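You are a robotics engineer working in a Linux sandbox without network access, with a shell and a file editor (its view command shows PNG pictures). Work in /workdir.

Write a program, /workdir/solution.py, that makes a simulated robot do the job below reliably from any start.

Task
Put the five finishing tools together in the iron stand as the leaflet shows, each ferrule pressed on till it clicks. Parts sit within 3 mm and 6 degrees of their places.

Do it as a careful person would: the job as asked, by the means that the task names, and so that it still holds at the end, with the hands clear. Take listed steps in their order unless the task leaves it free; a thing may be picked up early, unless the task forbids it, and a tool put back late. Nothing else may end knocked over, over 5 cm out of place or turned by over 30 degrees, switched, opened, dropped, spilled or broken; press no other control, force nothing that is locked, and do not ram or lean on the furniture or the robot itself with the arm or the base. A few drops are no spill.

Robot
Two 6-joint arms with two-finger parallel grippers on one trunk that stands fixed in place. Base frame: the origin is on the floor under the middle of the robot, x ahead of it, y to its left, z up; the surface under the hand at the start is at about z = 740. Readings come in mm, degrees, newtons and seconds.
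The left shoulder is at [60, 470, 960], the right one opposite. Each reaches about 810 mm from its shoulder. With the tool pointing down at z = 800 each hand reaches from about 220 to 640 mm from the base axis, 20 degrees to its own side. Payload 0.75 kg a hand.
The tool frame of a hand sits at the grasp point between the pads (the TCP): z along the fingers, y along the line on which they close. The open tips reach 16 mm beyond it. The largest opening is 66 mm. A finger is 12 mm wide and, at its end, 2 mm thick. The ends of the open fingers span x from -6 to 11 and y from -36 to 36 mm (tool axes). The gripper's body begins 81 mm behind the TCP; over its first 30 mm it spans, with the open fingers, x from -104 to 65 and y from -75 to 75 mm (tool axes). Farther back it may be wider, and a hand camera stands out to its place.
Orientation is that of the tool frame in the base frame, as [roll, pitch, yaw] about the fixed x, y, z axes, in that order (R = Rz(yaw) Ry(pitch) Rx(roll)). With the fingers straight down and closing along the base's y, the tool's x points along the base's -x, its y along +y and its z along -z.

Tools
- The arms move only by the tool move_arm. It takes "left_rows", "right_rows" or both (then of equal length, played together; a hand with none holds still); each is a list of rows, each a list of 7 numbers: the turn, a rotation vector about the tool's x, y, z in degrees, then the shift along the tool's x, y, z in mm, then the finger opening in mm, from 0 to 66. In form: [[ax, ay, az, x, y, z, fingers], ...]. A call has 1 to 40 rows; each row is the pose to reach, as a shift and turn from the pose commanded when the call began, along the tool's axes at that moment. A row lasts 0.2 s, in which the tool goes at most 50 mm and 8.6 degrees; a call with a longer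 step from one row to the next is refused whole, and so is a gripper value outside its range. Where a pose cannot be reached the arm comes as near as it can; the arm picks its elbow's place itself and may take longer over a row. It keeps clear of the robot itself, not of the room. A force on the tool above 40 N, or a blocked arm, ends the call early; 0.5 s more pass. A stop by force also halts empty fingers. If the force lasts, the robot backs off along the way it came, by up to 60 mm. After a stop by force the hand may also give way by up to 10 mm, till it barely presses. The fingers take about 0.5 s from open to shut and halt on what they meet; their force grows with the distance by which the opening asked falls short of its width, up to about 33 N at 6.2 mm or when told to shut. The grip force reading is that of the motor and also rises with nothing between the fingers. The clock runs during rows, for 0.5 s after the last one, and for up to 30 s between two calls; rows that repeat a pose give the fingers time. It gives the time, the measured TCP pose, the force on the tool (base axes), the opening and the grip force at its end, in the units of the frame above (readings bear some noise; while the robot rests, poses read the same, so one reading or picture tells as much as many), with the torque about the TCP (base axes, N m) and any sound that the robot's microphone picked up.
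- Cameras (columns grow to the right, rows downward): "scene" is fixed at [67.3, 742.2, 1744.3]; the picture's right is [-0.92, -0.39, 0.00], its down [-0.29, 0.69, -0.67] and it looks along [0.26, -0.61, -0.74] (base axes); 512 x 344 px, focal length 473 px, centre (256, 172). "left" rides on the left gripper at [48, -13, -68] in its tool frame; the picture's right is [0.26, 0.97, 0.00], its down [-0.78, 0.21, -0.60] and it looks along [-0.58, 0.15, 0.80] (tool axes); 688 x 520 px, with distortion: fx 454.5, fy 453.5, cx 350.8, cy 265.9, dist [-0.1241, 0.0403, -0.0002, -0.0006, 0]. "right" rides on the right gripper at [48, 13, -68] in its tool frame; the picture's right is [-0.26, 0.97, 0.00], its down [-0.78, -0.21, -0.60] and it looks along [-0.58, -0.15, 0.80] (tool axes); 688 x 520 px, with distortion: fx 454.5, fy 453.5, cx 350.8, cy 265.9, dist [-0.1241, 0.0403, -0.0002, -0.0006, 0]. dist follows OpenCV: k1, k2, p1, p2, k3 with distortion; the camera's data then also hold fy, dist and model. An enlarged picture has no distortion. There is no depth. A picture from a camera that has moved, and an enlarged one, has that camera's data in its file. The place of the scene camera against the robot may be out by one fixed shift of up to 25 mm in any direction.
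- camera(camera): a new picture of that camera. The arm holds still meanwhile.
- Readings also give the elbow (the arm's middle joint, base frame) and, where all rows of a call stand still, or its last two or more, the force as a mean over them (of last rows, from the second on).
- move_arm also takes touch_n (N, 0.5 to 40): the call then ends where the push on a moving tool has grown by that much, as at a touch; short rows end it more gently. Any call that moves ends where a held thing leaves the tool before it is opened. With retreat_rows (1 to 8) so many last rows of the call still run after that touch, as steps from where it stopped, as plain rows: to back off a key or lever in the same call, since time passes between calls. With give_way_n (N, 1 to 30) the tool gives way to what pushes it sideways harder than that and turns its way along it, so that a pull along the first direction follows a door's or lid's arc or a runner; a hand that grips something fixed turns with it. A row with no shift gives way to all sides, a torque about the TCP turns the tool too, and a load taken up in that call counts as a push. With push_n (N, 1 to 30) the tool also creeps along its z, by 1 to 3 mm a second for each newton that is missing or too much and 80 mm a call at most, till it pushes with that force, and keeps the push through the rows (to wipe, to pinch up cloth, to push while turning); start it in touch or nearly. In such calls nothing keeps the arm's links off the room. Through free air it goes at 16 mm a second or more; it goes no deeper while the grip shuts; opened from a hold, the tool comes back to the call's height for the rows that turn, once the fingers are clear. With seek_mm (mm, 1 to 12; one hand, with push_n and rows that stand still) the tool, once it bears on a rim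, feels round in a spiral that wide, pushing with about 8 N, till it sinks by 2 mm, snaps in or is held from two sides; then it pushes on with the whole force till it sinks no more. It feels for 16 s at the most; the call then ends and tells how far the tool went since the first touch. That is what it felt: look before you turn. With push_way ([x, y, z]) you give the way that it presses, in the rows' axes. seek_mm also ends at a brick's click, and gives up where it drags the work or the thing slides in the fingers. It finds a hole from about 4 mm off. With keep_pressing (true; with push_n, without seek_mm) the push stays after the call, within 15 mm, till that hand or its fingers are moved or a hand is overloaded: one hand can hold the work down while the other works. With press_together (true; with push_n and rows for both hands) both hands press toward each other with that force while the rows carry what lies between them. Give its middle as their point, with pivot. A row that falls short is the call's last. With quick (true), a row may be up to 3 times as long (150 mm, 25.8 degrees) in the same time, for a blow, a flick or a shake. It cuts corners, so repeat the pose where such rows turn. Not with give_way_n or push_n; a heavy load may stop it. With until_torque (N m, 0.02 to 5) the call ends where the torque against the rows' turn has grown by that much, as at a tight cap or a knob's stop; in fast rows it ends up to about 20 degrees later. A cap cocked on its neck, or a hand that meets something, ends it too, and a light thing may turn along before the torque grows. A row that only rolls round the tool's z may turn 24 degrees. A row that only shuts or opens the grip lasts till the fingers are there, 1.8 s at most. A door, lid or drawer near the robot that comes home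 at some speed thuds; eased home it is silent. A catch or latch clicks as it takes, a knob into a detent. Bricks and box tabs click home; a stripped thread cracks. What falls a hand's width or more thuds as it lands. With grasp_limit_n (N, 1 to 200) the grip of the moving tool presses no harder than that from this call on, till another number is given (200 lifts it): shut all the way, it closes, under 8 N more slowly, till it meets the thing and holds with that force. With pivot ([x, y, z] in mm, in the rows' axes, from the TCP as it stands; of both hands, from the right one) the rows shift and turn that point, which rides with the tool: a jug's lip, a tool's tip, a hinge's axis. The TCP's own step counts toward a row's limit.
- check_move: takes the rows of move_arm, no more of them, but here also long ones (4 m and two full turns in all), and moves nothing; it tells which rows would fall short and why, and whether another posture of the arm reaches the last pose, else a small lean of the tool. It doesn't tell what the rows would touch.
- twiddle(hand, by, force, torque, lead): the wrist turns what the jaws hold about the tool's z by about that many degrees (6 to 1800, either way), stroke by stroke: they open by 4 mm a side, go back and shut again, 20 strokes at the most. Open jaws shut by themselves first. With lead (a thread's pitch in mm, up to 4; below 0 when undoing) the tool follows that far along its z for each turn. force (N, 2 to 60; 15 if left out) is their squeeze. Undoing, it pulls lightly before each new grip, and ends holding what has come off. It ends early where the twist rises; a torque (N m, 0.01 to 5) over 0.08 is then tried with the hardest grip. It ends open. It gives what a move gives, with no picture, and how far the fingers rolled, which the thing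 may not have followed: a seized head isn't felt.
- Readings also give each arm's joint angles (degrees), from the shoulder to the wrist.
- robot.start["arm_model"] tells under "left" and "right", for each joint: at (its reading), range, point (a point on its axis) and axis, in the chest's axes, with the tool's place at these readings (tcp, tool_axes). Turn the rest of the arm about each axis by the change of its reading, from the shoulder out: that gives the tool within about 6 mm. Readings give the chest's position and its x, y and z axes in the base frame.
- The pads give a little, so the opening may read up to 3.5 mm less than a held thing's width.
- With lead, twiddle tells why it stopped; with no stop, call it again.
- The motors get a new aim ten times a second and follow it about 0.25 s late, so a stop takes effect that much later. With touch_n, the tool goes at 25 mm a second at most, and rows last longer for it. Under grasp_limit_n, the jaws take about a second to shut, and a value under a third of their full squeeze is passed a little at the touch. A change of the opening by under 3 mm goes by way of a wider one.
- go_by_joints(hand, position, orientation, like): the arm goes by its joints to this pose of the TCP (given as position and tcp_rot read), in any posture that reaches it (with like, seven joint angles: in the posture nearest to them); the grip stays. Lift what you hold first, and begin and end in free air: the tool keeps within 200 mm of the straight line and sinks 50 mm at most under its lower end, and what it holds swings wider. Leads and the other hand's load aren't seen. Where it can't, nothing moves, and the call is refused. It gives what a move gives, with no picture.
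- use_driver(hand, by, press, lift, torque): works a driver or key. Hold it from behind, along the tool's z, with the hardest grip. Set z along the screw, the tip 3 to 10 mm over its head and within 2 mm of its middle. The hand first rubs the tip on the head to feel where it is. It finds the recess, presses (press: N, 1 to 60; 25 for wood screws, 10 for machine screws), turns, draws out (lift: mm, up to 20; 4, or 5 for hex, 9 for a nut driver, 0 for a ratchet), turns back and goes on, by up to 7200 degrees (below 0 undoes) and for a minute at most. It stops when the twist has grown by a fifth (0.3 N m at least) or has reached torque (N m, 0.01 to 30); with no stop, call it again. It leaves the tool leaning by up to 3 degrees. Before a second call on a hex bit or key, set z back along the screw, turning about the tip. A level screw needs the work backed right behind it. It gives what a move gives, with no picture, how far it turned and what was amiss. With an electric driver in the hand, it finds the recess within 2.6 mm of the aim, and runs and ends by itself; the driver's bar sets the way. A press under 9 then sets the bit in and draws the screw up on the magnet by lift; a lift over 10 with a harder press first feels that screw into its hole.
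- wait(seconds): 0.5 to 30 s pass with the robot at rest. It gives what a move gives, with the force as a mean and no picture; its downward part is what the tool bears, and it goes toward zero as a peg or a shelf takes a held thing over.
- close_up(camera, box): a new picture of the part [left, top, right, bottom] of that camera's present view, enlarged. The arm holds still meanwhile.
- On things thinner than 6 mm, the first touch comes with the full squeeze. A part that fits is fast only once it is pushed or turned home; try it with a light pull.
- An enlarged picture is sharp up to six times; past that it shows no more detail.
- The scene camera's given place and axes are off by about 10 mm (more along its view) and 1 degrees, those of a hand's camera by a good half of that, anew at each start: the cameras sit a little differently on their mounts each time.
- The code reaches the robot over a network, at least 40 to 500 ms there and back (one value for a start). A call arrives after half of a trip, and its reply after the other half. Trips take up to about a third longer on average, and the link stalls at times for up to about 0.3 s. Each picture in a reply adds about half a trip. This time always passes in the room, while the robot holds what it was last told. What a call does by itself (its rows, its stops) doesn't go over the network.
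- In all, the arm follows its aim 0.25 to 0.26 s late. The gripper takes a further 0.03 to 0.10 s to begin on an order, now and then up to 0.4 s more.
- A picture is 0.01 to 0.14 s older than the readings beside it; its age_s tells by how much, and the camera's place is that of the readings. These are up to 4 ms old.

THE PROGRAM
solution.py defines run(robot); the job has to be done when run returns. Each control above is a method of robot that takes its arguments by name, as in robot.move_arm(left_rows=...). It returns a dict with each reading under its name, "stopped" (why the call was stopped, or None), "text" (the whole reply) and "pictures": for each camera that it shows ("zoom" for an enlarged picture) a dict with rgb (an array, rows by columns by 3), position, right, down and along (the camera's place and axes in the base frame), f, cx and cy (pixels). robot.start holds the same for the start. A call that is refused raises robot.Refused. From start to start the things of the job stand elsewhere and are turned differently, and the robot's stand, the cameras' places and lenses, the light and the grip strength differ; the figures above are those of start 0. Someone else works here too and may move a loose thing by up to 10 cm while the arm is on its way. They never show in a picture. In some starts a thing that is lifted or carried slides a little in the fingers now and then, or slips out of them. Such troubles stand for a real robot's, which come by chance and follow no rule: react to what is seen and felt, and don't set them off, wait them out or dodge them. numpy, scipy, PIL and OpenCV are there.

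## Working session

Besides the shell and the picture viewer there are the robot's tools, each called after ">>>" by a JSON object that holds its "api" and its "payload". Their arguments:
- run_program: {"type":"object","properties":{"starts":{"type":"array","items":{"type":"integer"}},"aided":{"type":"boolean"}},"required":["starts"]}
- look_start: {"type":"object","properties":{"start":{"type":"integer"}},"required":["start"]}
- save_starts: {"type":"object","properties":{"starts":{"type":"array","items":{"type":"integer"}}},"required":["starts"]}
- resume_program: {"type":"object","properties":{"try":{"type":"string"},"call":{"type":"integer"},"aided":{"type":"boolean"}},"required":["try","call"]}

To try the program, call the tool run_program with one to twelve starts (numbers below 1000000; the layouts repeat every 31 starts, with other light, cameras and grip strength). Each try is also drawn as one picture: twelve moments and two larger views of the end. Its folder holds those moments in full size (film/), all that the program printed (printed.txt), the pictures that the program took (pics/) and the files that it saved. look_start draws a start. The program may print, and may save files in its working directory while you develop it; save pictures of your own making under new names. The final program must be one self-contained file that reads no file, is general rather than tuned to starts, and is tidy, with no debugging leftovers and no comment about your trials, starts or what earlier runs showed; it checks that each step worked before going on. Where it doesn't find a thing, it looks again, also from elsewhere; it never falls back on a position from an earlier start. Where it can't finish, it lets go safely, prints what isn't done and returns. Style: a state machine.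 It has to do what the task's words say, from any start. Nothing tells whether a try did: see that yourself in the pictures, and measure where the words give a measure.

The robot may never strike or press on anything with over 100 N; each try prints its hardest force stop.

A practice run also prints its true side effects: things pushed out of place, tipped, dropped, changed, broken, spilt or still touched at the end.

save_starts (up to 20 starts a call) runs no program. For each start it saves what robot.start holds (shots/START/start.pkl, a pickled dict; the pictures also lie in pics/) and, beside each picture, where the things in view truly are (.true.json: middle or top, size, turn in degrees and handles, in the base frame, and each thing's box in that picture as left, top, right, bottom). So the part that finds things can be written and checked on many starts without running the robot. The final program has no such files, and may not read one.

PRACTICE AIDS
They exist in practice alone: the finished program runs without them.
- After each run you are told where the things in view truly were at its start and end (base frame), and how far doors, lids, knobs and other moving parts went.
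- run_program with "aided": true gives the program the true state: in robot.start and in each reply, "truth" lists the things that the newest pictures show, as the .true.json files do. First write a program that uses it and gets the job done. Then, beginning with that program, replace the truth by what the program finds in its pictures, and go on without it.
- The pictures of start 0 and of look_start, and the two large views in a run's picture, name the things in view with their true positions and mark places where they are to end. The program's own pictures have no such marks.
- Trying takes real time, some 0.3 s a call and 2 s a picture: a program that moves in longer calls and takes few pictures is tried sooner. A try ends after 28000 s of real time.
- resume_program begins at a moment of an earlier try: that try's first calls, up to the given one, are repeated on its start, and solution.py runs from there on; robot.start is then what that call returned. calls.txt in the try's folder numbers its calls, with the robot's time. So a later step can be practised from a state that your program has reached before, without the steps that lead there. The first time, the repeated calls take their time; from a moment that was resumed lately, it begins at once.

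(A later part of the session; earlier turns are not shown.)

>>> {"api": "run_program", "payload": {"starts": [0,9]}}

```text
start 0: the program ran to its end; ended at 2108 s after 1888 calls; force stops 0; side effects: none; picture: runs/019_start0/film.png
truly, at the start (base frame, mm): iron tool stand middle [510.0, 30.0, 757.0], turned -90.0 degrees; red handle middle [580.0, 164.0, 785.0], turned -111.0 degrees; star head middle [327.0, -52.0, 749.0], turned -35.0 degrees; yellow handle middle [334.0, -1.0, 785.0], turned -89.0 degrees; ring head middle [419.0, 197.0, 748.0], turned 107.0 degrees; green handle middle [312.0, 218.0, 785.0], turned -180.0 degrees; bar head middle [287.0, -138.0, 746.0], turned 52.0 degrees; blue handle middle [572.0, 49.0, 785.0], turned 55.0 degrees; cross head middle [377.0, 131.0, 748.0], turned -113.0 degrees; white handle middle [420.0, 28.0, 785.0], turned 95.0 degrees; triangle head middle [342.0, -215.0, 750.0], turned 169.0 degrees; ferrule middle [398.0, 68.0, 747.0], turned 90.0 degrees; ferrule middle [570.0, 117.0, 747.0], turned -118.0 degrees; ferrule middle [547.0, 274.0, 747.0], turned 27.0 degrees; ferrule middle [369.0, 219.0, 747.0], turned -4.0 degrees; ferrule middle [415.0, -51.0, 747.0], turned -62.0 degrees
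truly, at the end (base frame, mm): iron tool stand middle [510.0, 30.0, 757.0], turned -90.0 degrees; red handle middle [510.0, 130.0, 795.0], turned -115.0 degrees; star head middle [509.0, 129.0, 845.0], turned 129.0 degrees; yellow handle middle [510.0, 80.0, 795.0], turned -79.0 degrees; ring head middle [510.0, 80.0, 845.0], turned 136.0 degrees; green handle middle [510.0, 30.0, 795.0], turned 78.0 degrees; bar head middle [511.0, 30.0, 845.0], turned 90.0 degrees; blue handle middle [510.0, -20.0, 795.0], turned 142.0 degrees; cross head middle [511.0, -20.0, 845.0], turned 89.0 degrees; white handle middle [510.0, -70.0, 795.0], turned 79.0 degrees; triangle head middle [509.0, -72.0, 845.0], turned 147.0 degrees; ferrule middle [510.0, -70.0, 833.0], turned 121.0 degrees; ferrule middle [510.0, 130.0, 833.0], turned 143.0 degrees; ferrule middle [510.0, 80.0, 833.0], turned -36.0 degrees; ferrule middle [510.0, -20.0, 833.0], turned -64.0 degrees; ferrule middle [510.0, 30.0, 833.0], turned -69.0 degrees
truly, parts that move: brown mailer left inner wall turns from 90 (shut) to 0 (open) degrees: -0 at the start, -0 to -0 on the way, -0 at the end
Not done: the blue tool's ferrule, the blue tool's cross, the white tool's triangle

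start 9: the program ran to its end; ended at 7331 s after 9050 calls; force stops 0; side effects: none; picture: runs/019_start9/film.png
truly, at the start (base frame, mm): iron tool stand middle [510.0, 30.0, 757.0], turned -90.0 degrees; red handle middle [560.0, 185.0, 785.0], turned -78.0 degrees; star head middle [433.0, -50.0, 749.0], turned 21.0 degrees; yellow handle middle [454.0, 212.0, 785.0], turned 75.0 degrees; ring head middle [527.0, -266.0, 748.0], turned 41.0 degrees; green handle middle [513.0, 239.0, 785.0], turned -95.0 degrees; bar head middle [414.0, 31.0, 746.0], turned -174.0 degrees; blue handle middle [413.0, 292.0, 785.0], turned -2.0 degrees; cross head middle [576.0, -23.0, 748.0], turned 136.0 degrees; white handle middle [357.0, 186.0, 785.0], turned 4.0 degrees; triangle head middle [372.0, -61.0, 750.0], turned -72.0 degrees; ferrule middle [272.0, 147.0, 747.0], turned -9.0 degrees; ferrule middle [404.0, 112.0, 747.0], turned 64.0 degrees; ferrule middle [578.0, 61.0, 747.0], turned 103.0 degrees; ferrule middle [635.0, -270.0, 747.0], turned 143.0 degrees; ferrule middle [366.0, 29.0, 747.0], turned -106.0 degrees
truly, at the end (base frame, mm): iron tool stand middle [510.0, 30.0, 757.0], turned -90.0 degrees; red handle middle [510.0, 130.0, 795.0], turned -101.0 degrees; yellow handle middle [510.0, 80.0, 795.0], turned 29.0 degrees; ring head middle [511.0, 80.0, 845.0], turned 115.0 degrees; green handle middle [510.0, 30.0, 795.0], turned -123.0 degrees; bar head middle [510.0, 30.0, 845.0], turned 90.0 degrees; blue handle middle [510.0, -20.0, 795.0], turned -99.0 degrees; cross head middle [510.0, -19.0, 845.0], turned 178.0 degrees; white handle middle [510.0, -70.0, 795.0], turned 66.0 degrees; triangle head middle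 [508.0, -73.0, 845.0], turned 147.0 degrees; ferrule middle [510.0, -20.0, 833.0], turned -85.0 degrees; ferrule middle [510.0, 130.0, 833.0], turned -22.0 degrees; ferrule middle [510.0, 30.0, 833.0], turned 131.0 degrees; ferrule middle [510.0, -70.0, 833.0], turned 148.0 degrees; ferrule middle [510.0, 80.0, 833.0], turned -65.0 degrees; banded wax cake middle [445.0, -460.0, 748.0], turned -94.0 degrees
```

```bash
cd /workdir; cat src/d_arm.py src/e_models.py src/f_belief.py
```

```text
# ---------------------------------------------------------------------------------------------------------------------
# The arms: waist, shoulder, elbow, forearm roll, wrist and tool roll
# ---------------------------------------------------------------------------------------------------------------------

SHOULDERS = {"left": (60, 470, 960), "right": (60, -470, 960)}
UPPER_ARM, FOREARM, HAND = (59.55, 0, 300), 300.0, 199.73
JOINTS = [(2, (0, 0, 0)), (1, (0, 0, 0)), (1, UPPER_ARM), (2, (0, 0, FOREARM)), (1, (0, 0, 0)), (2, (0, 0, HAND))]
LOWEST = np.array([-130, -70, 20, -173, 6, -173]) * DEG
HIGHEST = np.array([130, 71, 160, 173, 123, 173]) * DEG
PLAY = np.array([0.3, 0.65, 0.55, 0.2, 0.2, 0.3]) * DEG         # how far friction lets each joint trail its aim
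SCATTER = np.array([0.09, 0.18, 0.3, 0.1, 0.2, 0.2]) * DEG      # how far a driven joint misses
SAG = np.array([[0, 0, 0], [1.0, 0.5, 0.2], [0, 0.7, 0.15], [0, 0, 2.3], [0, 0, 0.7], [0, 0, 0]]) * DEG
OPEN = 66.0


def links(base, q):
    frames = [base]
    for k, (axis, origin) in enumerate(JOINTS):
        frames.append(frames[-1] @ spin(axis, q[..., k], origin))
    return frames[1:]


def joints_for(base, T):
    """The joint angles that put the tool at one pose or at each of many; NaN where that is too far."""
    T = inv(base) @ T
    wrist = T[..., :3, 3] - HAND * T[..., :3, 2]
    upper, crank = norm(UPPER_ARM), np.arctan2(UPPER_ARM[0], UPPER_ARM[2])
    cosine = (norm(wrist) ** 2 - upper ** 2 - FOREARM ** 2) / (2 * upper * FOREARM)
    bend = np.arccos(np.where(abs(cosine) <= 1, cosine, np.nan))
    waist = np.arctan2(wrist[..., 1], wrist[..., 0])
    lean = np.arctan2(norm(wrist[..., :2]), wrist[..., 2])
    lean = lean - np.arctan2(FOREARM * np.sin(bend), upper + FOREARM * cosine)
    M = spin(1, -lean - bend) @ spin(2, -waist) @ T
    return np.stack([waist, lean - crank, bend + crank, np.arctan2(M[..., 1, 2], M[..., 0, 2]),
                     np.arccos(np.clip(M[..., 2, 2], -1, 1)), np.arctan2(M[..., 2, 1], -M[..., 2, 0])], -1)


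def within_limits(q, margin=0.0):
    return ((q > LOWEST + margin) & (q < HIGHEST - margin)).all(-1)


def jacobian(frames):
    """How each joint nudges the tool."""
    axes = np.array([frame[:3, axis] for frame, (axis, _) in zip(frames, JOINTS)])
    levers = np.array([frames[-1][:3, 3] - frame[:3, 3] for frame in frames])
    return np.c_[np.cross(axes, levers), axes].T


def sag(q):
    """How far gravity pulls each joint off its aim."""
    frames = links(np.eye(4), q)
    spans = np.diff([frames[k][..., :3, 3] for k in (1, 2, 3, 5)], axis=0) / FOREARM
    axes = np.stack([frame[..., :3, axis] for frame, (axis, _) in zip(frames, JOINTS)])
    return np.einsum("js,j...x,s...x->...j", SAG, axes, np.cross(UP, spans))


class Arm:
    """Drives one arm to joint readings. A joint trails its aim by its sag, by its play and by a rest that is learnt."""

    def __init__(self, robot, side):
        self.robot, self.side = robot, side
        self.base = pose(None, SHOULDERS[side])
        self.signs = np.array([-1, 1, 1, -1, 1, -1] if side == "left" else [1] * 6)
        self.aim = None                     # the commanded tool pose
        self.way = np.zeros(6)              # which way each joint was last driven
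        self.trim = np.zeros(6)
        self.opening = OPEN
        self.clicks = 0
        self.read(robot.start)

    def read(self, reply):
        value = lambda name: np.array(reply[f"{self.side}_{name}"], float)
        coarse = np.delete(value("joint angles"), 2) * self.signs * DEG
        frames = links(self.base, coarse)
        tool = pose(Rotation.from_euler("xyz", value("tcp_rot") * DEG).as_matrix(), value("position"))
        weights = np.repeat([1 / 0.06, 1 / (0.06 * DEG)], 3)
        A = np.r_[jacobian(frames) * weights[:, None], np.eye(6) / (0.03 * DEG)]
        self.q = coarse + np.linalg.lstsq(A, np.r_[gap(frames[-1], tool) * weights, np.zeros(6)], rcond=None)[0]
        self.width, self.force = float(value("grip_width")), value("ft_force")
        self.reply = reply

    def aim_for(self, q, way):
        return links(self.base, q - sag(q) - self.trim + PLAY * way)[-1]

    def jump(self, q):
        """Goes by the robot's own joint move, after which the commanded pose is known."""
        aim = self.aim_for(q, 0)
        like = np.insert(q * self.signs / DEG, 2, 0)
        angles = Rotation.from_matrix(aim[:3, :3]).as_euler("xyz", degrees=True)
        self.read(self.robot.go_by_joints(hand=self.side, position=aim[:3, 3].tolist(), orientation=angles.tolist(),
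                                          like=like.tolist()))
        self.aim = aim

    def send(self, aims, opening=None):
        """Commands tool poses, one a row. Tells whether all of them ran."""
        self.opening = self.opening if opening is None else float(opening)
        rows = [[*(rotvec(T[:3, :3]) / DEG), *T[:3, 3], self.opening] for T in inv(self.aim) @ np.array(aims)]
        reply = self.robot.move_arm(**{f"{self.side}_rows": np.round(rows, 4).tolist()})
        self.aim = aims[-1]
        self.clicks += "snap" in reply["text"] or "click" in reply["text"]
        self.read(reply)
        return not reply["stopped"]

    def follow(self, legs, pace=32.0):
        """Runs along legs, each a list of joint waypoints, at most so many mm a row and slower at each leg's ends."""
        aims, before = [], self.q
        for leg in legs:
            path = np.r_[[before], leg]
            fine = np.concatenate([np.linspace(a, b, 8, endpoint=False) for a, b in zip(path, path[1:])] + [path[-1:]])
            tools = links(self.base, fine)[-1]
            strides = [max(norm(s[:3]), 260 * norm(s[3:]), 1e-6) for s in map(gap, tools, tools[1:])]
            marks = np.r_[0, np.cumsum(strides)]
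            count = int(marks[-1] / pace) + 1
            speeds = np.ones(1) if marks[-1] < pace / 3 else np.r_[0.3, 0.7, np.ones(count - 1), 0.6, 0.2]
            for q in np.array([np.interp(np.cumsum(speeds) / speeds.sum() * marks[-1], marks, c) for c in fine.T]).T:
                self.way = np.where(abs(q - before) > 0.02 * DEG, np.sign(q - before), self.way)
                aims.append(self.aim_for(q, self.way))
                before = q
        aims = spaced(self.aim, aims) + aims[-1:]
        done = all(self.send(aims[k:k + 40]) for k in range(0, len(aims), 40))
        self.learn(before, 0.5 * done)
        return done

    def nudge(self, change, free=True):
        """Turns some joints a little; the others are aimed at the middle of their play, where they stay put."""
        goal = self.q + change
        self.way = np.sign(change)
        done = self.send(spaced(self.aim, [self.aim_for(goal, self.way)]))
        self.learn(goal, 0.25 * (done and free))
        return done

    def learn(self, goal, share):
        self.trim = np.clip(self.trim + share * (self.q - goal), -1.0 * DEG, 1.0 * DEG)

    def set_fingers(self, opening):
        """Moves the fingers while the arm rests in the middle of its play."""
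        return self.nudge(np.zeros(6), False) and self.send([self.aim] * 2, opening)

    def regain(self, shift):
        """After a stop the commanded pose is not known: gets clear by a shift (tool axes) and commands it anew."""
        self.read(self.robot.move_arm(**{f"{self.side}_rows": [[0, 0, 0, *map(float, shift), self.opening]] * 2}))
        self.jump(self.q)


def cheapest_change(J, error):
    """The joint change that best removes a weighted error, counting the scatter of each joint that is driven."""
    options = []
    for chosen in itertools.product((0, 1), repeat=6):
        A = J * chosen
        change = np.linalg.solve(A.T @ A + np.eye(6) / (3 * DEG) ** 2, A.T @ error) * chosen
        options.append((norm(error - A @ change) ** 2 + ((A * SCATTER) ** 2).sum(), change))
    return min(options[1:], key=lambda option: option[0])[1]


def spaced(start, aims):
    """The aims, with more between them where a row would be too long."""
    result = []
    for a, b in zip([start, *aims], aims):
        step = gap(a, b)
        count = int(max(norm(step[:3]) / 48, norm(step[3:]) / (8.3 * DEG))) + 1
        result += [nudged(a, step * k / count) for k in range(1, count + 1)]
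    return result
# ---------------------------------------------------------------------------------------------------------------------
# The things. A part's frame has z along its axis, from its lower end as it sits in the stand.
# ---------------------------------------------------------------------------------------------------------------------

TOOLS = [("red", "star"), ("yellow", "ring"), ("green", "bar"), ("blue", "cross"), ("white", "triangle")]
SOCKETS = [-100.0, -50.0, 0.0, 50.0, 100.0]     # along the stand's x, from the label, which is on its -y side
LABEL = np.array([(x, -24, z) for x in range(-115, -80, 4) for z in (12, 14, 19, 24, 26)], float)
STAND_HEIGHT, SOCKET_DEPTH = 34.0, 24.0
HANDLE_LENGTH, TENON_LENGTH, TANG_LENGTH = 90.0, 13.4, 20.0
PINCH = np.array([3.8, 0.0, 12.5])              # where the finger tips bear on a part (tool frame)
HEADINGS = np.arange(60) * 6 * DEG


def polygon(radius, count, first=90):
    return circle(radius, count) @ rz(first * DEG)[:2, :2].T


def stand_shape():
    rings = [level(rectangle(250, 48), 2.8), level(rectangle(250, 48), 33.2), level(rectangle(248.4, 46.4), 34)]
    shape = Shape().loft(rings, creases=(1,))
    for x in SOCKETS:
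        shape.rim(12.4, 32.8, centre=(x, 0))
    return shape.solid(rings[0], level(rectangle(250, 48), 32.5))


def handle_shape():
    shoulder = HANDLE_LENGTH - TENON_LENGTH
    body = [(10.9, 0), (11.8, 0.8), (11.8, 52), (11.3, 60), (10.25, 67), (9.9, 71), (9.9, shoulder)]
    tenon = [(7.5, shoulder), (7.5, HANDLE_LENGTH)]
    shape = Shape().turned(body + tenon, creases=(7,)).rim(3.37, HANDLE_LENGTH)
    return shape.turned_solid(body).turned_solid(tenon)


def ferrule_shape():
    shape = Shape().turned([(9.84, 0), (9.84, 13.5)], creases=(0, 1))
    shape.rim(7.73, 13.5, wall=1).rim(7.73, 0, facing=-1, wall=1)
    for k in range(12):
        shape.solid(*[level(circle(r, 12)[[k - 1, k]], z) for r in (8.0, 9.9) for z in (0, 13.5)])
    return shape


def head_shape(motif, plate, root, bore=None):
    tang = [(1.1, 0.25), (2.1, 0.85), (2.7, 1.8), (2.95, 2.95), (2.95, TANG_LENGTH)]
    shank = [(6.5, TANG_LENGTH), (6.5, 38)]
    flare = [level(root, 38), level(plate, 45), level(plate, 48)]
    face = [level(motif, 48), level(motif, 51)]
    shape = Shape().turned(tang + shank, creases=(4, 5, 6)).loft(flare, creases=(2,)).loft(face, creases=(0, 1))
    if bore:
        shape.rim(bore, 51)
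    shape.turned_solid(tang).turned_solid(shank).solid(*flare)
    for ends in zip(motif, np.roll(motif, 1, 0)) if len(motif) in (10, 12) else [motif]:
        shape.solid(*[level(np.r_[ends, [[0, 0]]], z) for z in (48, 51)])
    return shape


def cross_outline(length, width):
    arm = np.array([[length, -width], [length, width], [width, width]])
    return np.concatenate([arm @ rz(k * np.pi / 2)[:2, :2].T for k in range(4)])


def finger_rings(side):
    sections = [(-19.4, 18.76, 5.0, 24.5, -35), (-1.08, 8.77, -0.11, 1.74, 15.82)]
    return [level(np.array([[x1, y0], [x1, y1], [x0, y1], [x0, y0]])[::side] * [1, side], z)
            for x0, x1, y0, y1, z in sections]


@lru_cache(64)
def finger_shape(opening):
    """Both fingers, as far as the hand's camera sees them."""
    shape = Shape()
    for side in (1, -1):
        rings = [ring + [0, side * opening / 2, 0] for ring in finger_rings(side)]
        root = level(rectangle(54, 25) + [2, side * (opening / 2 + 18.5)], -44)
        shape.loft(rings).solid(*rings).solid(rings[0], root, root - 14 * UP)
    shape.edges = shape.edges[shape.edges[:, [2, 5]].min(1) > -22]
    return shape


def finger_points():
    """Points on the +y finger of the shut gripper, each with the room that it needs."""
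    base, tip = finger_rings(1)
    points = []
    for z in (15.8, 12, 8, 3, -3, -10, -18, -26, -35, -46, -60):
        a, b, c, d = tip + (base - tip) * (15.82 - max(z, -46)) / 50.82
        ring = np.r_[[a, d], np.linspace(b, c, 3 + int((16 - z) / 24))]
        points.append(np.c_[ring[:, :2], np.full(len(ring), z), np.full(len(ring), 0.05 * (16 - z))])
    return np.concatenate(points)


FINGER = finger_points()
GRIPPER = np.array([(x, y, -89, 16) for x in (-7, 9) for y in range(-65, 66, 13)]
                   + [(x, y, z, 17) for x, z in ((-100, -122), (-87, -116), (-73, -110)) for y in (-13, 0, 13)]
                   + [(26, 0, -94, 16), (42, 0, -90, 17), (56, 14, -82, 19), (56, -14, -82, 19), (-12, 0, -118, 34),
                      (-48, 0, -115, 23), (-90, 0, -135, 28), (0, 0, -152, 45), (0, 0, -200, 48)], float)


def gripper_balls(opening):
    finger = FINGER + [0, opening / 2, 0, 0]
    return np.r_[finger, finger * [1, -1, 1, 1], GRIPPER]


def resting(shape, R):
    """The pose of a shape that is turned by R and rests on the table, with its middle over the origin."""
    middle = R @ shape.middle
    return pose(R, [-middle[0], -middle[1], TABLE - (shape.corners @ R[2]).min()])


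def lying(shape, roll, balance):
    """How a shape comes to rest on its side, given the height of its centre of mass."""
    options = [resting(shape, ry(tilt * DEG) @ rz(roll * DEG)) for tilt in range(70, 91)]
    return min(options, key=lambda T: apply(T, [0, 0, balance])[2])


class Kind:
    """A kind of thing: its shape, how it rests on the table and how many turns about its axis look alike (0: all)."""

    def __init__(self, name, shape, rests, fold):
        self.name, self.shape, self.rests, self.fold = name, shape, rests, fold


class Part(Kind):
    """A kind of part, with how it is gripped and how it fits onto its bearer."""

    def __init__(self, name, shape, rests, fold, grip, width, leans, lean_range, seat, depth):
        super().__init__(name, shape, rests, fold)
        self.grip, self.width = grip, width         # at which height the fingers take it, and its width there
        self.leans = np.array(leans) * DEG          # the angles between fingers and axis at which it can be fitted
        self.lean_range = np.array(lean_range) * DEG
        self.natural_lean = np.arccos(rests[0][2, 2])
        self.most_askew = 0.6 if self.natural_lean else 0.35
        self.seat, self.depth = seat, depth         # the height of its place on its bearer; how deep the two engage
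        self.grasps = self.grasp(*np.meshgrid(self.leans, [0, np.pi], HEADINGS, indexing="ij"))

    def grasp(self, lean, roll, around):
        """Tool poses in the part's frame. Rolled by 0 the camera is below the fingers, by pi above them."""
        tools = spin(2, around) @ spin(1, np.pi - lean) @ spin(2, roll) @ pose(None, -PINCH)
        tools[..., 2, 3] += self.grip - np.clip(self.leans[0] - lean, 0, 0.3) * 17      # steep ones shun a flare
        return tools


def head_kind(name, fold, rolls, *outlines):
    shape = head_shape(*outlines)
    rests = [lying(shape, roll, 34) for roll in rolls] + [resting(shape, ry(np.pi))]
    return Part(name, shape, rests, fold, 29, 13, (63, 70, 77, 84), (42, 140), HANDLE_LENGTH - TANG_LENGTH, TANG_LENGTH)


def round_kind(name, shape, *details):
    return Part(name, shape, [resting(shape, np.eye(3)), resting(shape, ry(np.pi / 2))], 0, *details)


STAND = Kind("stand", stand_shape(), [pose(None, (0, 0, TABLE))], 1)
HANDLE = round_kind("handle", handle_shape(), 56, 23.5, range(0, 81, 8), (0, 84),
                    STAND_HEIGHT - SOCKET_DEPTH, SOCKET_DEPTH)
FERRULE = round_kind("ferrule", ferrule_shape(), 8.5, 19.7, range(0, 71, 7), (0, 74),
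                     HANDLE_LENGTH - TENON_LENGTH, TENON_LENGTH)
HEADS = {kind.name: kind for kind in (
    head_kind("star", 5, [90], np.stack([polygon(13, 5), polygon(5.55, 5, 126)], 1).reshape(-1, 2), polygon(14, 5),
              polygon(6.6, 5)),
    head_kind("ring", 0, [0], circle(11.5), circle(12.5), circle(6.5), 7.0),
    head_kind("bar", 2, [90], rectangle(30, 6.2), rectangle(32, 6.6), rectangle(11.6, 7)),
    head_kind("cross", 4, [0, 45], cross_outline(12, 3), np.delete(cross_outline(13, 3.3), [2, 5, 8, 11], 0),
              np.delete(cross_outline(6.4, 1.6), [2, 5, 8, 11], 0)),
    head_kind("triangle", 3, [90], polygon(14.2, 3), polygon(15, 3), polygon(7.8, 3)))}
# ---------------------------------------------------------------------------------------------------------------------
# The belief: where hands, cameras and things truly are, kept in one Kalman filter
# ---------------------------------------------------------------------------------------------------------------------

def spread(shift, turn):
    """The covariance of a nudge, from its standard deviations in mm and in degrees."""
    return np.diag(np.r_[np.broadcast_to(shift, 3), np.broadcast_to(turn, 3) * DEG] ** 2)


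def transport(lever):
    """Turns a nudge about one point into the same nudge about the point that lies so far off."""
    A = np.eye(6)
    A[:3, 3:] = np.cross(lever, np.eye(3))
    return A


def in_axes(R):
    return np.kron(np.eye(2), R)


class Belief:
    def __init__(self):
        self.P = np.zeros((0, 0))
        self.members = []

    def add(self, member, covariance):
        member.block = slice(len(self.P), len(self.P) + len(covariance))
        self.P = np.pad(self.P, (0, len(covariance)))
        self.P[member.block, member.block] = covariance
        self.members.append(member)

    def remove(self, member):
        self.P = np.delete(np.delete(self.P, member.block, 0), member.block, 1)
        self.members.remove(member)
        start = 0
        for other in self.members:
            other.block = slice(start, start + other.block.stop - other.block.start)
            start = other.block.stop

    def loosen(self, member, covariance):
        self.P[member.block, member.block] += covariance

    def reset(self, member, covariance):
        self.P[member.block] = self.P[:, member.block] = 0
        self.loosen(member, covariance)

    def rows(self, member, J):
        H = np.zeros((len(J), len(self.P)))
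        H[:, member.block] = J if member in self.members else 0
        return H

    def update(self, observe, information):
        """An iterated Kalman step. observe() gives what is still unexplained, and its Jacobian."""
        done = np.zeros(len(self.P))
        for _ in range(3):
            rest, H = observe()
            gain = self.P @ H.T @ np.linalg.solve(information @ H @ self.P @ H.T + np.eye(len(H)), information)
            step = gain @ (rest + H @ done) - done
            done += step
            for member in self.members:
                member.correct(step[member.block])
        self.P -= gain @ H @ self.P
        self.P = (self.P + self.P.T) / 2


class Hand(Arm):
    """An arm with the errors of its readings: joint offsets, local drift, flex, its base and its camera's mount."""

    DRIFT = np.array([0.03, 0.04, 0.05, 0.08, 0.08, 0.08]) * DEG
    DOUBT = np.r_[np.array([1, 1, 1, 3, 3, 3.5]) * DEG, DRIFT, [0.25] * 6, 5, 5, 1.5, 0.6 * DEG, 0.6 * DEG, 0,
                  [6] * 3, [0.6 * DEG] * 3]

    def __init__(self, robot, side, belief):
        super().__init__(robot, side)
        self.belief = belief
        self.offsets, self.drift, self.flex = np.zeros((3, 6))
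        self.origin = self.base
        self.given_mount = inv(links(self.base, self.q)[-1]) @ Picture(robot.start["pictures"][side]).given
        self.mount = self.given_mount
        self.seen_at = self.q
        self.table_tint = None      # as its camera shows it
        self.finger_views = 0
        self.load = None
        belief.add(self, np.diag(self.DOUBT ** 2))

    def correct(self, step):
        self.offsets, self.drift = self.offsets + step[:6], self.drift + step[6:12]
        self.flex = self.flex + step[12:18]
        self.origin, self.mount = nudged(self.origin, step[18:24]), nudged(self.mount, step[24:])

    def frames(self, q):
        return links(self.origin, q + self.offsets + self.drift + self.flex * sag(q))

    def tool(self, q=None):
        return self.frames(self.q if q is None else q)[-1]

    def joints(self, T):
        """The readings at which the tool truly has a pose."""
        q = joints_for(self.origin, T) - self.offsets - self.drift
        return q - self.flex * sag(q)

    def tool_rows(self, point):
        """How the errors nudge the tool about a point."""
        J = self.motion(point)
        return self.belief.rows(self, np.c_[J, J, J * sag(self.q), transport(point - self.origin[:3, 3]), J * 0])

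    def motion(self, point):
        """How each joint nudges the tool about a point."""
        frames = self.frames(self.q)
        return transport(point - frames[-1][:3, 3]) @ jacobian(frames)

    def camera(self):
        return self.tool() @ self.mount

    def camera_rows(self, point):
        J = transport(point - self.camera()[:3, 3]) @ in_axes(self.tool()[:3, :3])
        return self.tool_rows(point) + self.belief.rows(self, np.c_[np.zeros((6, 24)), J])

    def note_view(self, q):
        """The drift holds only near the posture in which it was seen."""
        self.q = q
        keep = 0.98 * np.exp(-norm(q - self.seen_at) / (25 * DEG))
        self.seen_at, self.drift = q, self.drift * keep
        rows = slice(self.block.start + 6, self.block.start + 12)
        self.belief.P[rows] *= keep
        self.belief.P[:, rows] *= keep
        fresh = self.DOUBT ** 2 * 0.006 ** 2 * (1 - keep)
        fresh[6:12] = self.DRIFT ** 2 * (1 - keep ** 2)
        self.belief.loosen(self, np.diag(fresh))


class Thing:
    """Something on the table, in the stand or, with a holder, in a hand. Its pose is then in the tool's frame."""

    def __init__(self, kind, T, colour=None):
        self.kind, self.local, self.colour = kind, T, colour
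        self.hits = self.misses = 0         # how often pictures showed it, and how often they have not since
        self.likeness = {}                  # the evidence for each motif of a head, or each colour of a handle
        self.close_looks = self.relays = 0
        self.clicked = False
        self.holder = None
        self.bearer = None          # what it has been fitted onto
        self.block = slice(0, 0)    # its place in the belief

    @property
    def name(self):
        return f"{self.colour or ''} {self.kind.name}".strip()

    @property
    def pose(self):
        return self.holder.tool() @ self.local if self.holder else self.local

    @property
    def middle(self):
        return apply(self.pose, self.kind.shape.middle)

    @property
    def freedom(self):
        """The covariance of how it may give by about a mm."""
        if self.holder:
            return spread((1, 0.3, 1), (2, 4, 2))
        if self.bearer:
            return spread((0.4, 0.4, 1), (0.5, 0.5, 4))
        if self.kind is STAND:
            return spread((1, 1, 0.005), (0.002, 0.002, 0.5))
        if abs(self.local[2, 2]) > 0.97:
            return spread((1, 1, 0.01), (0.02, 0.02, 4))
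        return spread((1, 1, 0.3), (1.5, 1.5, 2.5))

    def correct(self, step):
        self.local = nudged(self.local, step)

    def rows(self, belief):
        """How the errors nudge it."""
        if not self.holder:
            return belief.rows(self, np.eye(6))
        return self.holder.tool_rows(self.pose[:3, 3]) + belief.rows(self, in_axes(self.holder.tool()[:3, :3]))
```

```bash
cd /workdir; cat src/g_fit.py
```

```text
# ---------------------------------------------------------------------------------------------------------------------
# Laying shapes onto pictures
# ---------------------------------------------------------------------------------------------------------------------

class Shot:
    """A picture from a hand's camera, with the things that may show in it."""

    def __init__(self, hand, data, things):
        self.hand, self.things = hand, things
        self.picture = Picture(data)
        frames = links(hand.base, hand.q)
        tool = self.picture.given @ inv(hand.given_mount)
        self.q = hand.q + np.linalg.solve(jacobian(frames), gap(frames[-1], tool))
        self.fingers = Thing(Kind("fingers", finger_shape(round(hand.width, 1)), [], 1), np.eye(4))
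        self.fingers.holder = hand
        self.enlarged = not self.picture.dist.any()
        self.fields, self.fits = {}, {}
        tint = tints(self.picture.rgb)
        first = hand.table_tint is None
        hand.table_tint = table_tint(tint, TABLE_TINT if first else hand.table_tint, 0.1 if first else 0.035)
        self.paints = paints(tint - hand.table_tint.astype(np.float32))

    def settle(self):
        """Takes the camera and the things from the belief as it now is."""
        self.camera = self.hand.camera()
        self.eye, self.to_camera = self.camera[:3, 3], inv(self.camera)
        self.poses = {thing: thing.pose for thing in [self.fingers, *self.things]}

    def pixels(self, points):
        return self.picture.project(apply(self.to_camera, points))

    def in_view(self, points):
        local = apply(self.to_camera, points)
        return (local[..., 2] > 0.6 * norm(local)) & self.picture.inside(self.picture.project(local))

    def may_show(self, thing):
        middle, radius = apply(self.to_camera @ self.poses[thing], thing.kind.shape.middle), thing.kind.shape.radius
        border = -(radius + 15) * self.picture.focal[0] / max(middle[2] - radius, 1)
        return middle[2] + radius > 0.6 * norm(middle) and self.picture.inside(self.picture.project(middle), border)

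    def plainly_shows(self, thing):
        corners = apply(thing.pose, thing.kind.shape.corners)
        return self.in_view(corners).all() and self.hidden(corners, self.screens(thing, thing.pose)).mean() < 0.25

    def painted(self, *names):
        return np.isin(self.paints, [PAINTS.index(name) for name in names])

    def shares(self, pixels):
        """How much of each paint there is at some pixels."""
        counts = np.bincount(sample(self.paints, pixels, cv2.INTER_NEAREST), minlength=len(PAINTS))
        return dict(zip(PAINTS, counts / max(len(pixels), 1)))

    def on_level(self, pixels, height):
        """Where the rays through pixels meet a level at a height over the table."""
        rays = self.picture.rays(pixels) @ self.camera[:3, :3].T
        return self.eye + rays * (TABLE + height - self.eye[2]) / np.minimum(rays[..., 2:], -0.05)

    def scale(self, point):
        """Pixels to the mm."""
        return self.picture.focal[0] / max(apply(self.to_camera, point)[2], 40)

    def screens(self, thing, T):
        """The others that may hide some of a thing at a pose."""
        def cone(shape, place):
            sight = apply(place, shape.middle) - self.eye
            return unit(sight), np.arcsin(min((shape.radius + 4) / norm(sight), 1)) * 1.1

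        axis, angle = cone(thing.kind.shape, T)
        cones = {other: cone(other.kind.shape, place) for other, place in self.poses.items() if other is not thing}
        return [other for other, (way, width) in cones.items() if way @ axis > np.cos(min(angle + width, np.pi))]

    def hidden(self, points, screens):
        hidden = np.zeros(len(points), bool)
        for other in screens:
            into = inv(self.poses[other])
            grow = 0.7 if other is self.fingers else 0.3
            hidden |= other.kind.shape.hides(apply(into, self.eye), apply(into, points), grow)
        return hidden

    def outline(self, shape, T, screens, level=0):
        """The edge points of a shape that show: in the base frame, in the picture, and their normals there."""
        points, pixels, normals = self.picture.halved(level).outline(shape, self.to_camera @ T, 3)
        points = apply(T, points)
        shown = ~self.hidden(points, screens)
        return points[shown], pixels[shown], normals[shown]

    def silhouette(self, thing, grow=0):
        """A mask of the picture where a thing is."""
        mask = np.zeros(self.picture.rgb.shape[:2], np.uint8)
        for piece in [thing.kind.shape.corners] if thing.kind is FERRULE else thing.kind.shape.pieces:
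            corners = apply(self.to_camera @ thing.pose, piece)
            if len(corners) == 8:
                corners = np.concatenate([np.linspace(corners, other, 7) for other in corners]).reshape(-1, 3)
            corners = corners[corners[:, 2] > 0.55 * norm(corners)]
            if len(corners) > 2:
                hull = cv2.convexHull(np.round(self.picture.project(corners)).astype(np.int32))
                cv2.fillConvexPoly(mask, hull, 1)
                cv2.polylines(mask, [hull], True, 1, 2 * grow + 1)
        return mask.view(bool)

    def field(self, level):
        if level not in self.fields:
            self.fields[level] = cv2.GaussianBlur(edge_field(self.picture.halved(level).tone), (0, 0), 0.9)
        return self.fields[level]

    def motion(self, T, points, normals, level=0):
        """How far nudges of a thing at T move its points along directions in the picture."""
        local = apply(self.to_camera, points)
        picture = self.picture.halved(level)
        gradient = np.c_[normals, -(normals * local[:, :2]).sum(1) / local[:, 2]] * picture.focal[0] / local[:, 2:]
        gradient *= 1 + 2 * picture.dist[0] * (local[:, :2] ** 2).sum(1, keepdims=True) / local[:, 2:] ** 2 * 0.7
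        gradient = gradient @ self.camera[:3, :3].T
        return np.c_[gradient, np.cross(points - T[:3, 3], gradient)]

    def roughly(self, shape, T):
        """How well a shape lies on the picture's edges, at the best of some shifts by a few mm."""
        level = int(np.clip(np.log2(self.scale(T[:3, 3]) / 0.65), 0, 3))
        _, pixels, normals = self.picture.halved(level).outline(shape, self.to_camera @ T, 2.5, exact=False)
        shifts = np.array(list(itertools.product(range(-4, 5), repeat=2)))
        field = sample(self.field(level), pixels + shifts[:, None])
        return (field * doubled(normals)).sum((1, 2)).max() / (len(pixels) + 8)

    def misfit(self, shape, T, instead=None):
        """The share of a shape's area in which the picture shows brass beyond it or no brass in it."""
        thing = Thing(Kind("", shape, [], 0), T)
        own = self.silhouette(thing)
        near = cv2.dilate(own.view(np.uint8), np.ones((int(7 * self.scale(T[:3, 3])),) * 2)).view(bool)
        for other in set(self.screens(thing, T)) - {instead}:
            near &= ~self.silhouette(other, 1)
        wrong = np.where(own, self.painted("table"), self.painted("yellow")) & near
        return cv2.erode(wrong.view(np.uint8), np.ones((2, 2))).sum() / max((own & near).sum(), 1)

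    def search(self, kind, T, doubt, screens, count):
        """The few likeliest poses near T, by trying all shifts of a few bent outlines; and the picture level used."""
        shape = kind.shape
        points, pixels, normals = self.outline(shape, T, screens)
        if len(points) < 10:
            return [], 0
        moves = np.stack([self.motion(T, points, normals * 0 + way) for way in np.eye(2)], 1)
        shift = moves.mean(0)
        blur = shift @ doubt @ shift.T
        root = np.linalg.cholesky(doubt)
        _, sizes, modes = np.linalg.svd(np.einsum("px,pxn->pn", normals, moves - shift) @ root, full_matrices=False)
        sizes /= np.sqrt(len(points))
        wide = np.sqrt(np.linalg.eigvalsh(blur)[-1])
        coarsest = np.log2(self.scale(points.mean(0)) * min(shape.radius, 22) / 14)
        level = int(np.clip(min(np.log2(max(wide / 4, sizes[0])), coarsest), 0, 3))
        if max(wide, sizes[0]) < 1.2 * 2 ** level:
            return [T], level

        reach = int(min(3 * wide / 2 ** level, 90)) + 2
        field = np.pad(self.field(level), ((reach, reach), (reach, reach), (0, 0)))
        offsets = np.stack(np.meshgrid(*[np.arange(-reach, reach + 1)] * 2), -1) * 2 ** level
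        penalty = 0.008 * (offsets @ np.linalg.inv(blur + np.eye(2)) * offsets).sum(-1)
        some = slice(None, None, len(points) // 90 + 1)
        local, ways = apply(inv(T), points[some]), doubled(normals[some])
        steps = [min(int(size / 2 ** level / 1.1), most) for size, most in zip(sizes, (6, 2, 1))]
        picture, found = self.picture.halved(level), []
        for amounts in itertools.product(*[np.arange(-k, k + 1) * 2.6 / (k + 0.5) for k in steps]):
            if norm(amounts) < 2.7:
                bend = root @ (np.array(amounts) @ modes[:3])
                bent = nudged(T, bend - doubt @ shift.T @ np.linalg.solve(blur, shift @ bend))
                spots = picture.project(apply(self.to_camera @ bent, local))
                score = -penalty - 0.008 * norm(amounts) ** 2
                for (x, y), way in zip(np.clip(np.round(spots), 0, picture.size - 1).astype(int), ways / len(ways)):
                    score += field[y:y + 2 * reach + 1, x:x + 2 * reach + 1] @ way
                offset = offsets.reshape(-1, 2)[score.argmax()]
                sight = spots.mean(0) + [[0, 0], offset / 2 ** level]
                swing = pose(turn_onto(*picture.rays(sight)))
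                found.append((score.max(), self.camera @ swing @ self.to_camera @ bent))
        return [place for _, place in sorted(found, key=lambda option: -option[0])[:count]], level

    def fit(self, thing, doubt, count=1, pinned=False, instead=None):
        """The best fit of a thing within a doubt about its pose, or None where too little of it would show.
        Pinned, its place in the picture is about right even though the camera's is in doubt."""
        kind, T = thing.kind, thing.pose
        screens = lambda place: [other for other in self.screens(thing, place) if other is not instead]
        sight = unit(thing.middle - self.eye)
        across = np.c_[np.linalg.svd(sight[None])[2][1:], np.zeros((2, 3))] @ transport(thing.middle - T[:3, 3])
        if pinned:
            doubt = np.linalg.inv(np.linalg.inv(doubt) + across.T @ across / 3.5 ** 2)
        starts, level = self.search(kind, T, doubt, screens(T), count)
        fits = [Fit(self, kind, T, doubt, start, screens(start), level) for start in starts]
        return max((fit for fit in fits if fit.count), key=lambda fit: fit.agreement, default=None)


class Fit:
    """A shape laid onto a picture's edges: its pose, how well the edges agree with it and what they tell."""

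    def __init__(self, shot, kind, expected, doubt, T, screens, coarse):
        self.kind, self.expected, self.count, self.agreement = kind, expected, 0, 0.0
        scale = shot.scale(apply(T, kind.shape.middle))
        prior = np.linalg.inv(doubt)
        finer = [(level, blur) for level in range(coarse, -1, -1) for blur in (1.3, 0.9)]
        for level, blur in [(coarse, 2.6), (coarse, 1.8), *finer]:
            blur += 0.05 * scale / 2 ** level
            points, pixels, normals = shot.outline(kind.shape, T, screens, level)
            if len(points) < 8:
                return
            offsets, strengths = shot.picture.halved(level).edge_candidates(pixels, normals, int(2.5 * blur) + 2)
            best = (np.log(strengths + 1e-3) - offsets ** 2 / (4 * blur ** 2)).argmax(1)
            rest, strength = offsets[np.arange(len(best)), best], strengths[np.arange(len(best)), best]
            weights = np.clip((strength - 1.3) / 3, 0, 1) / (1 + (rest / blur) ** 2 / 2) ** 2
            J = np.c_[shot.motion(T, points, normals, level), np.ones(len(points))]     # last: all edges seem fatter
            if kind.fold == 0:
                J[:, 3:6] -= np.outer(J[:, 3:6] @ T[:3, 2], T[:3, 2])
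            weighted = J.T * weights * min(1, 60 / len(points)) / (0.5 * blur) ** 2
            H, g = weighted @ J, weighted @ rest
            share = H[:6, 6] / (H[6, 6] + 1 / 0.35 ** 2)
            H, g = H[:6, :6] - np.outer(share, H[6, :6]), g[:6] - share * g[6]
            step = np.linalg.solve(H + prior, g + prior @ gap(T, expected))
            T = nudged(T, step)
        self.pose, self.count, self.agreement = T, len(points), weights.mean()
        self.shown = len(points) / len(shot.outline(kind.shape, T, [])[0].tolist() or [0])
        self.whole = self.shown * shot.in_view(apply(T, kind.shape.corners)).mean()
        self.shares = shot.shares(pixels - normals * max(1.2 * scale, 2))
        self.seen = shot.to_camera @ T
        self.beyond = np.linalg.solve(H + 1e-3 * prior, g - H @ step)       # what the edges alone would add
        floor = spread(0.02 + 3e-4 * norm(T[:3, 3] - shot.eye), 0.05)
        self.information = np.linalg.solve(np.eye(6) + H @ floor, H)

    def observer(self, hand, thing):
        def observe():
            T = thing.pose
            return gap(T, hand.camera() @ self.seen) + self.beyond, relative_rows(hand, thing)
        return observe

    def surprise(self, hand, thing, slack=0.0):
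        """The squared distance of the fit from the belief, in standard deviations."""
        rest, H = self.observer(hand, thing)()
        doubt = H @ hand.belief.P @ H.T + slack
        return rest @ np.linalg.solve(np.eye(6) + self.information @ doubt, self.information @ rest)


def relative_rows(hand, thing):
    """How the errors nudge a thing as seen from a hand's camera."""
    return thing.rows(hand.belief) - hand.camera_rows(thing.pose[:3, 3])


def relative_doubt(hand, thing):
    H = relative_rows(hand, thing)
    return H @ hand.belief.P @ H.T


def slack_of(thing):
    """A thing's freedom in the base's axes."""
    A = in_axes(thing.holder.tool()[:3, :3]) if thing.holder else np.eye(6)
    return A @ thing.freedom @ A.T
```

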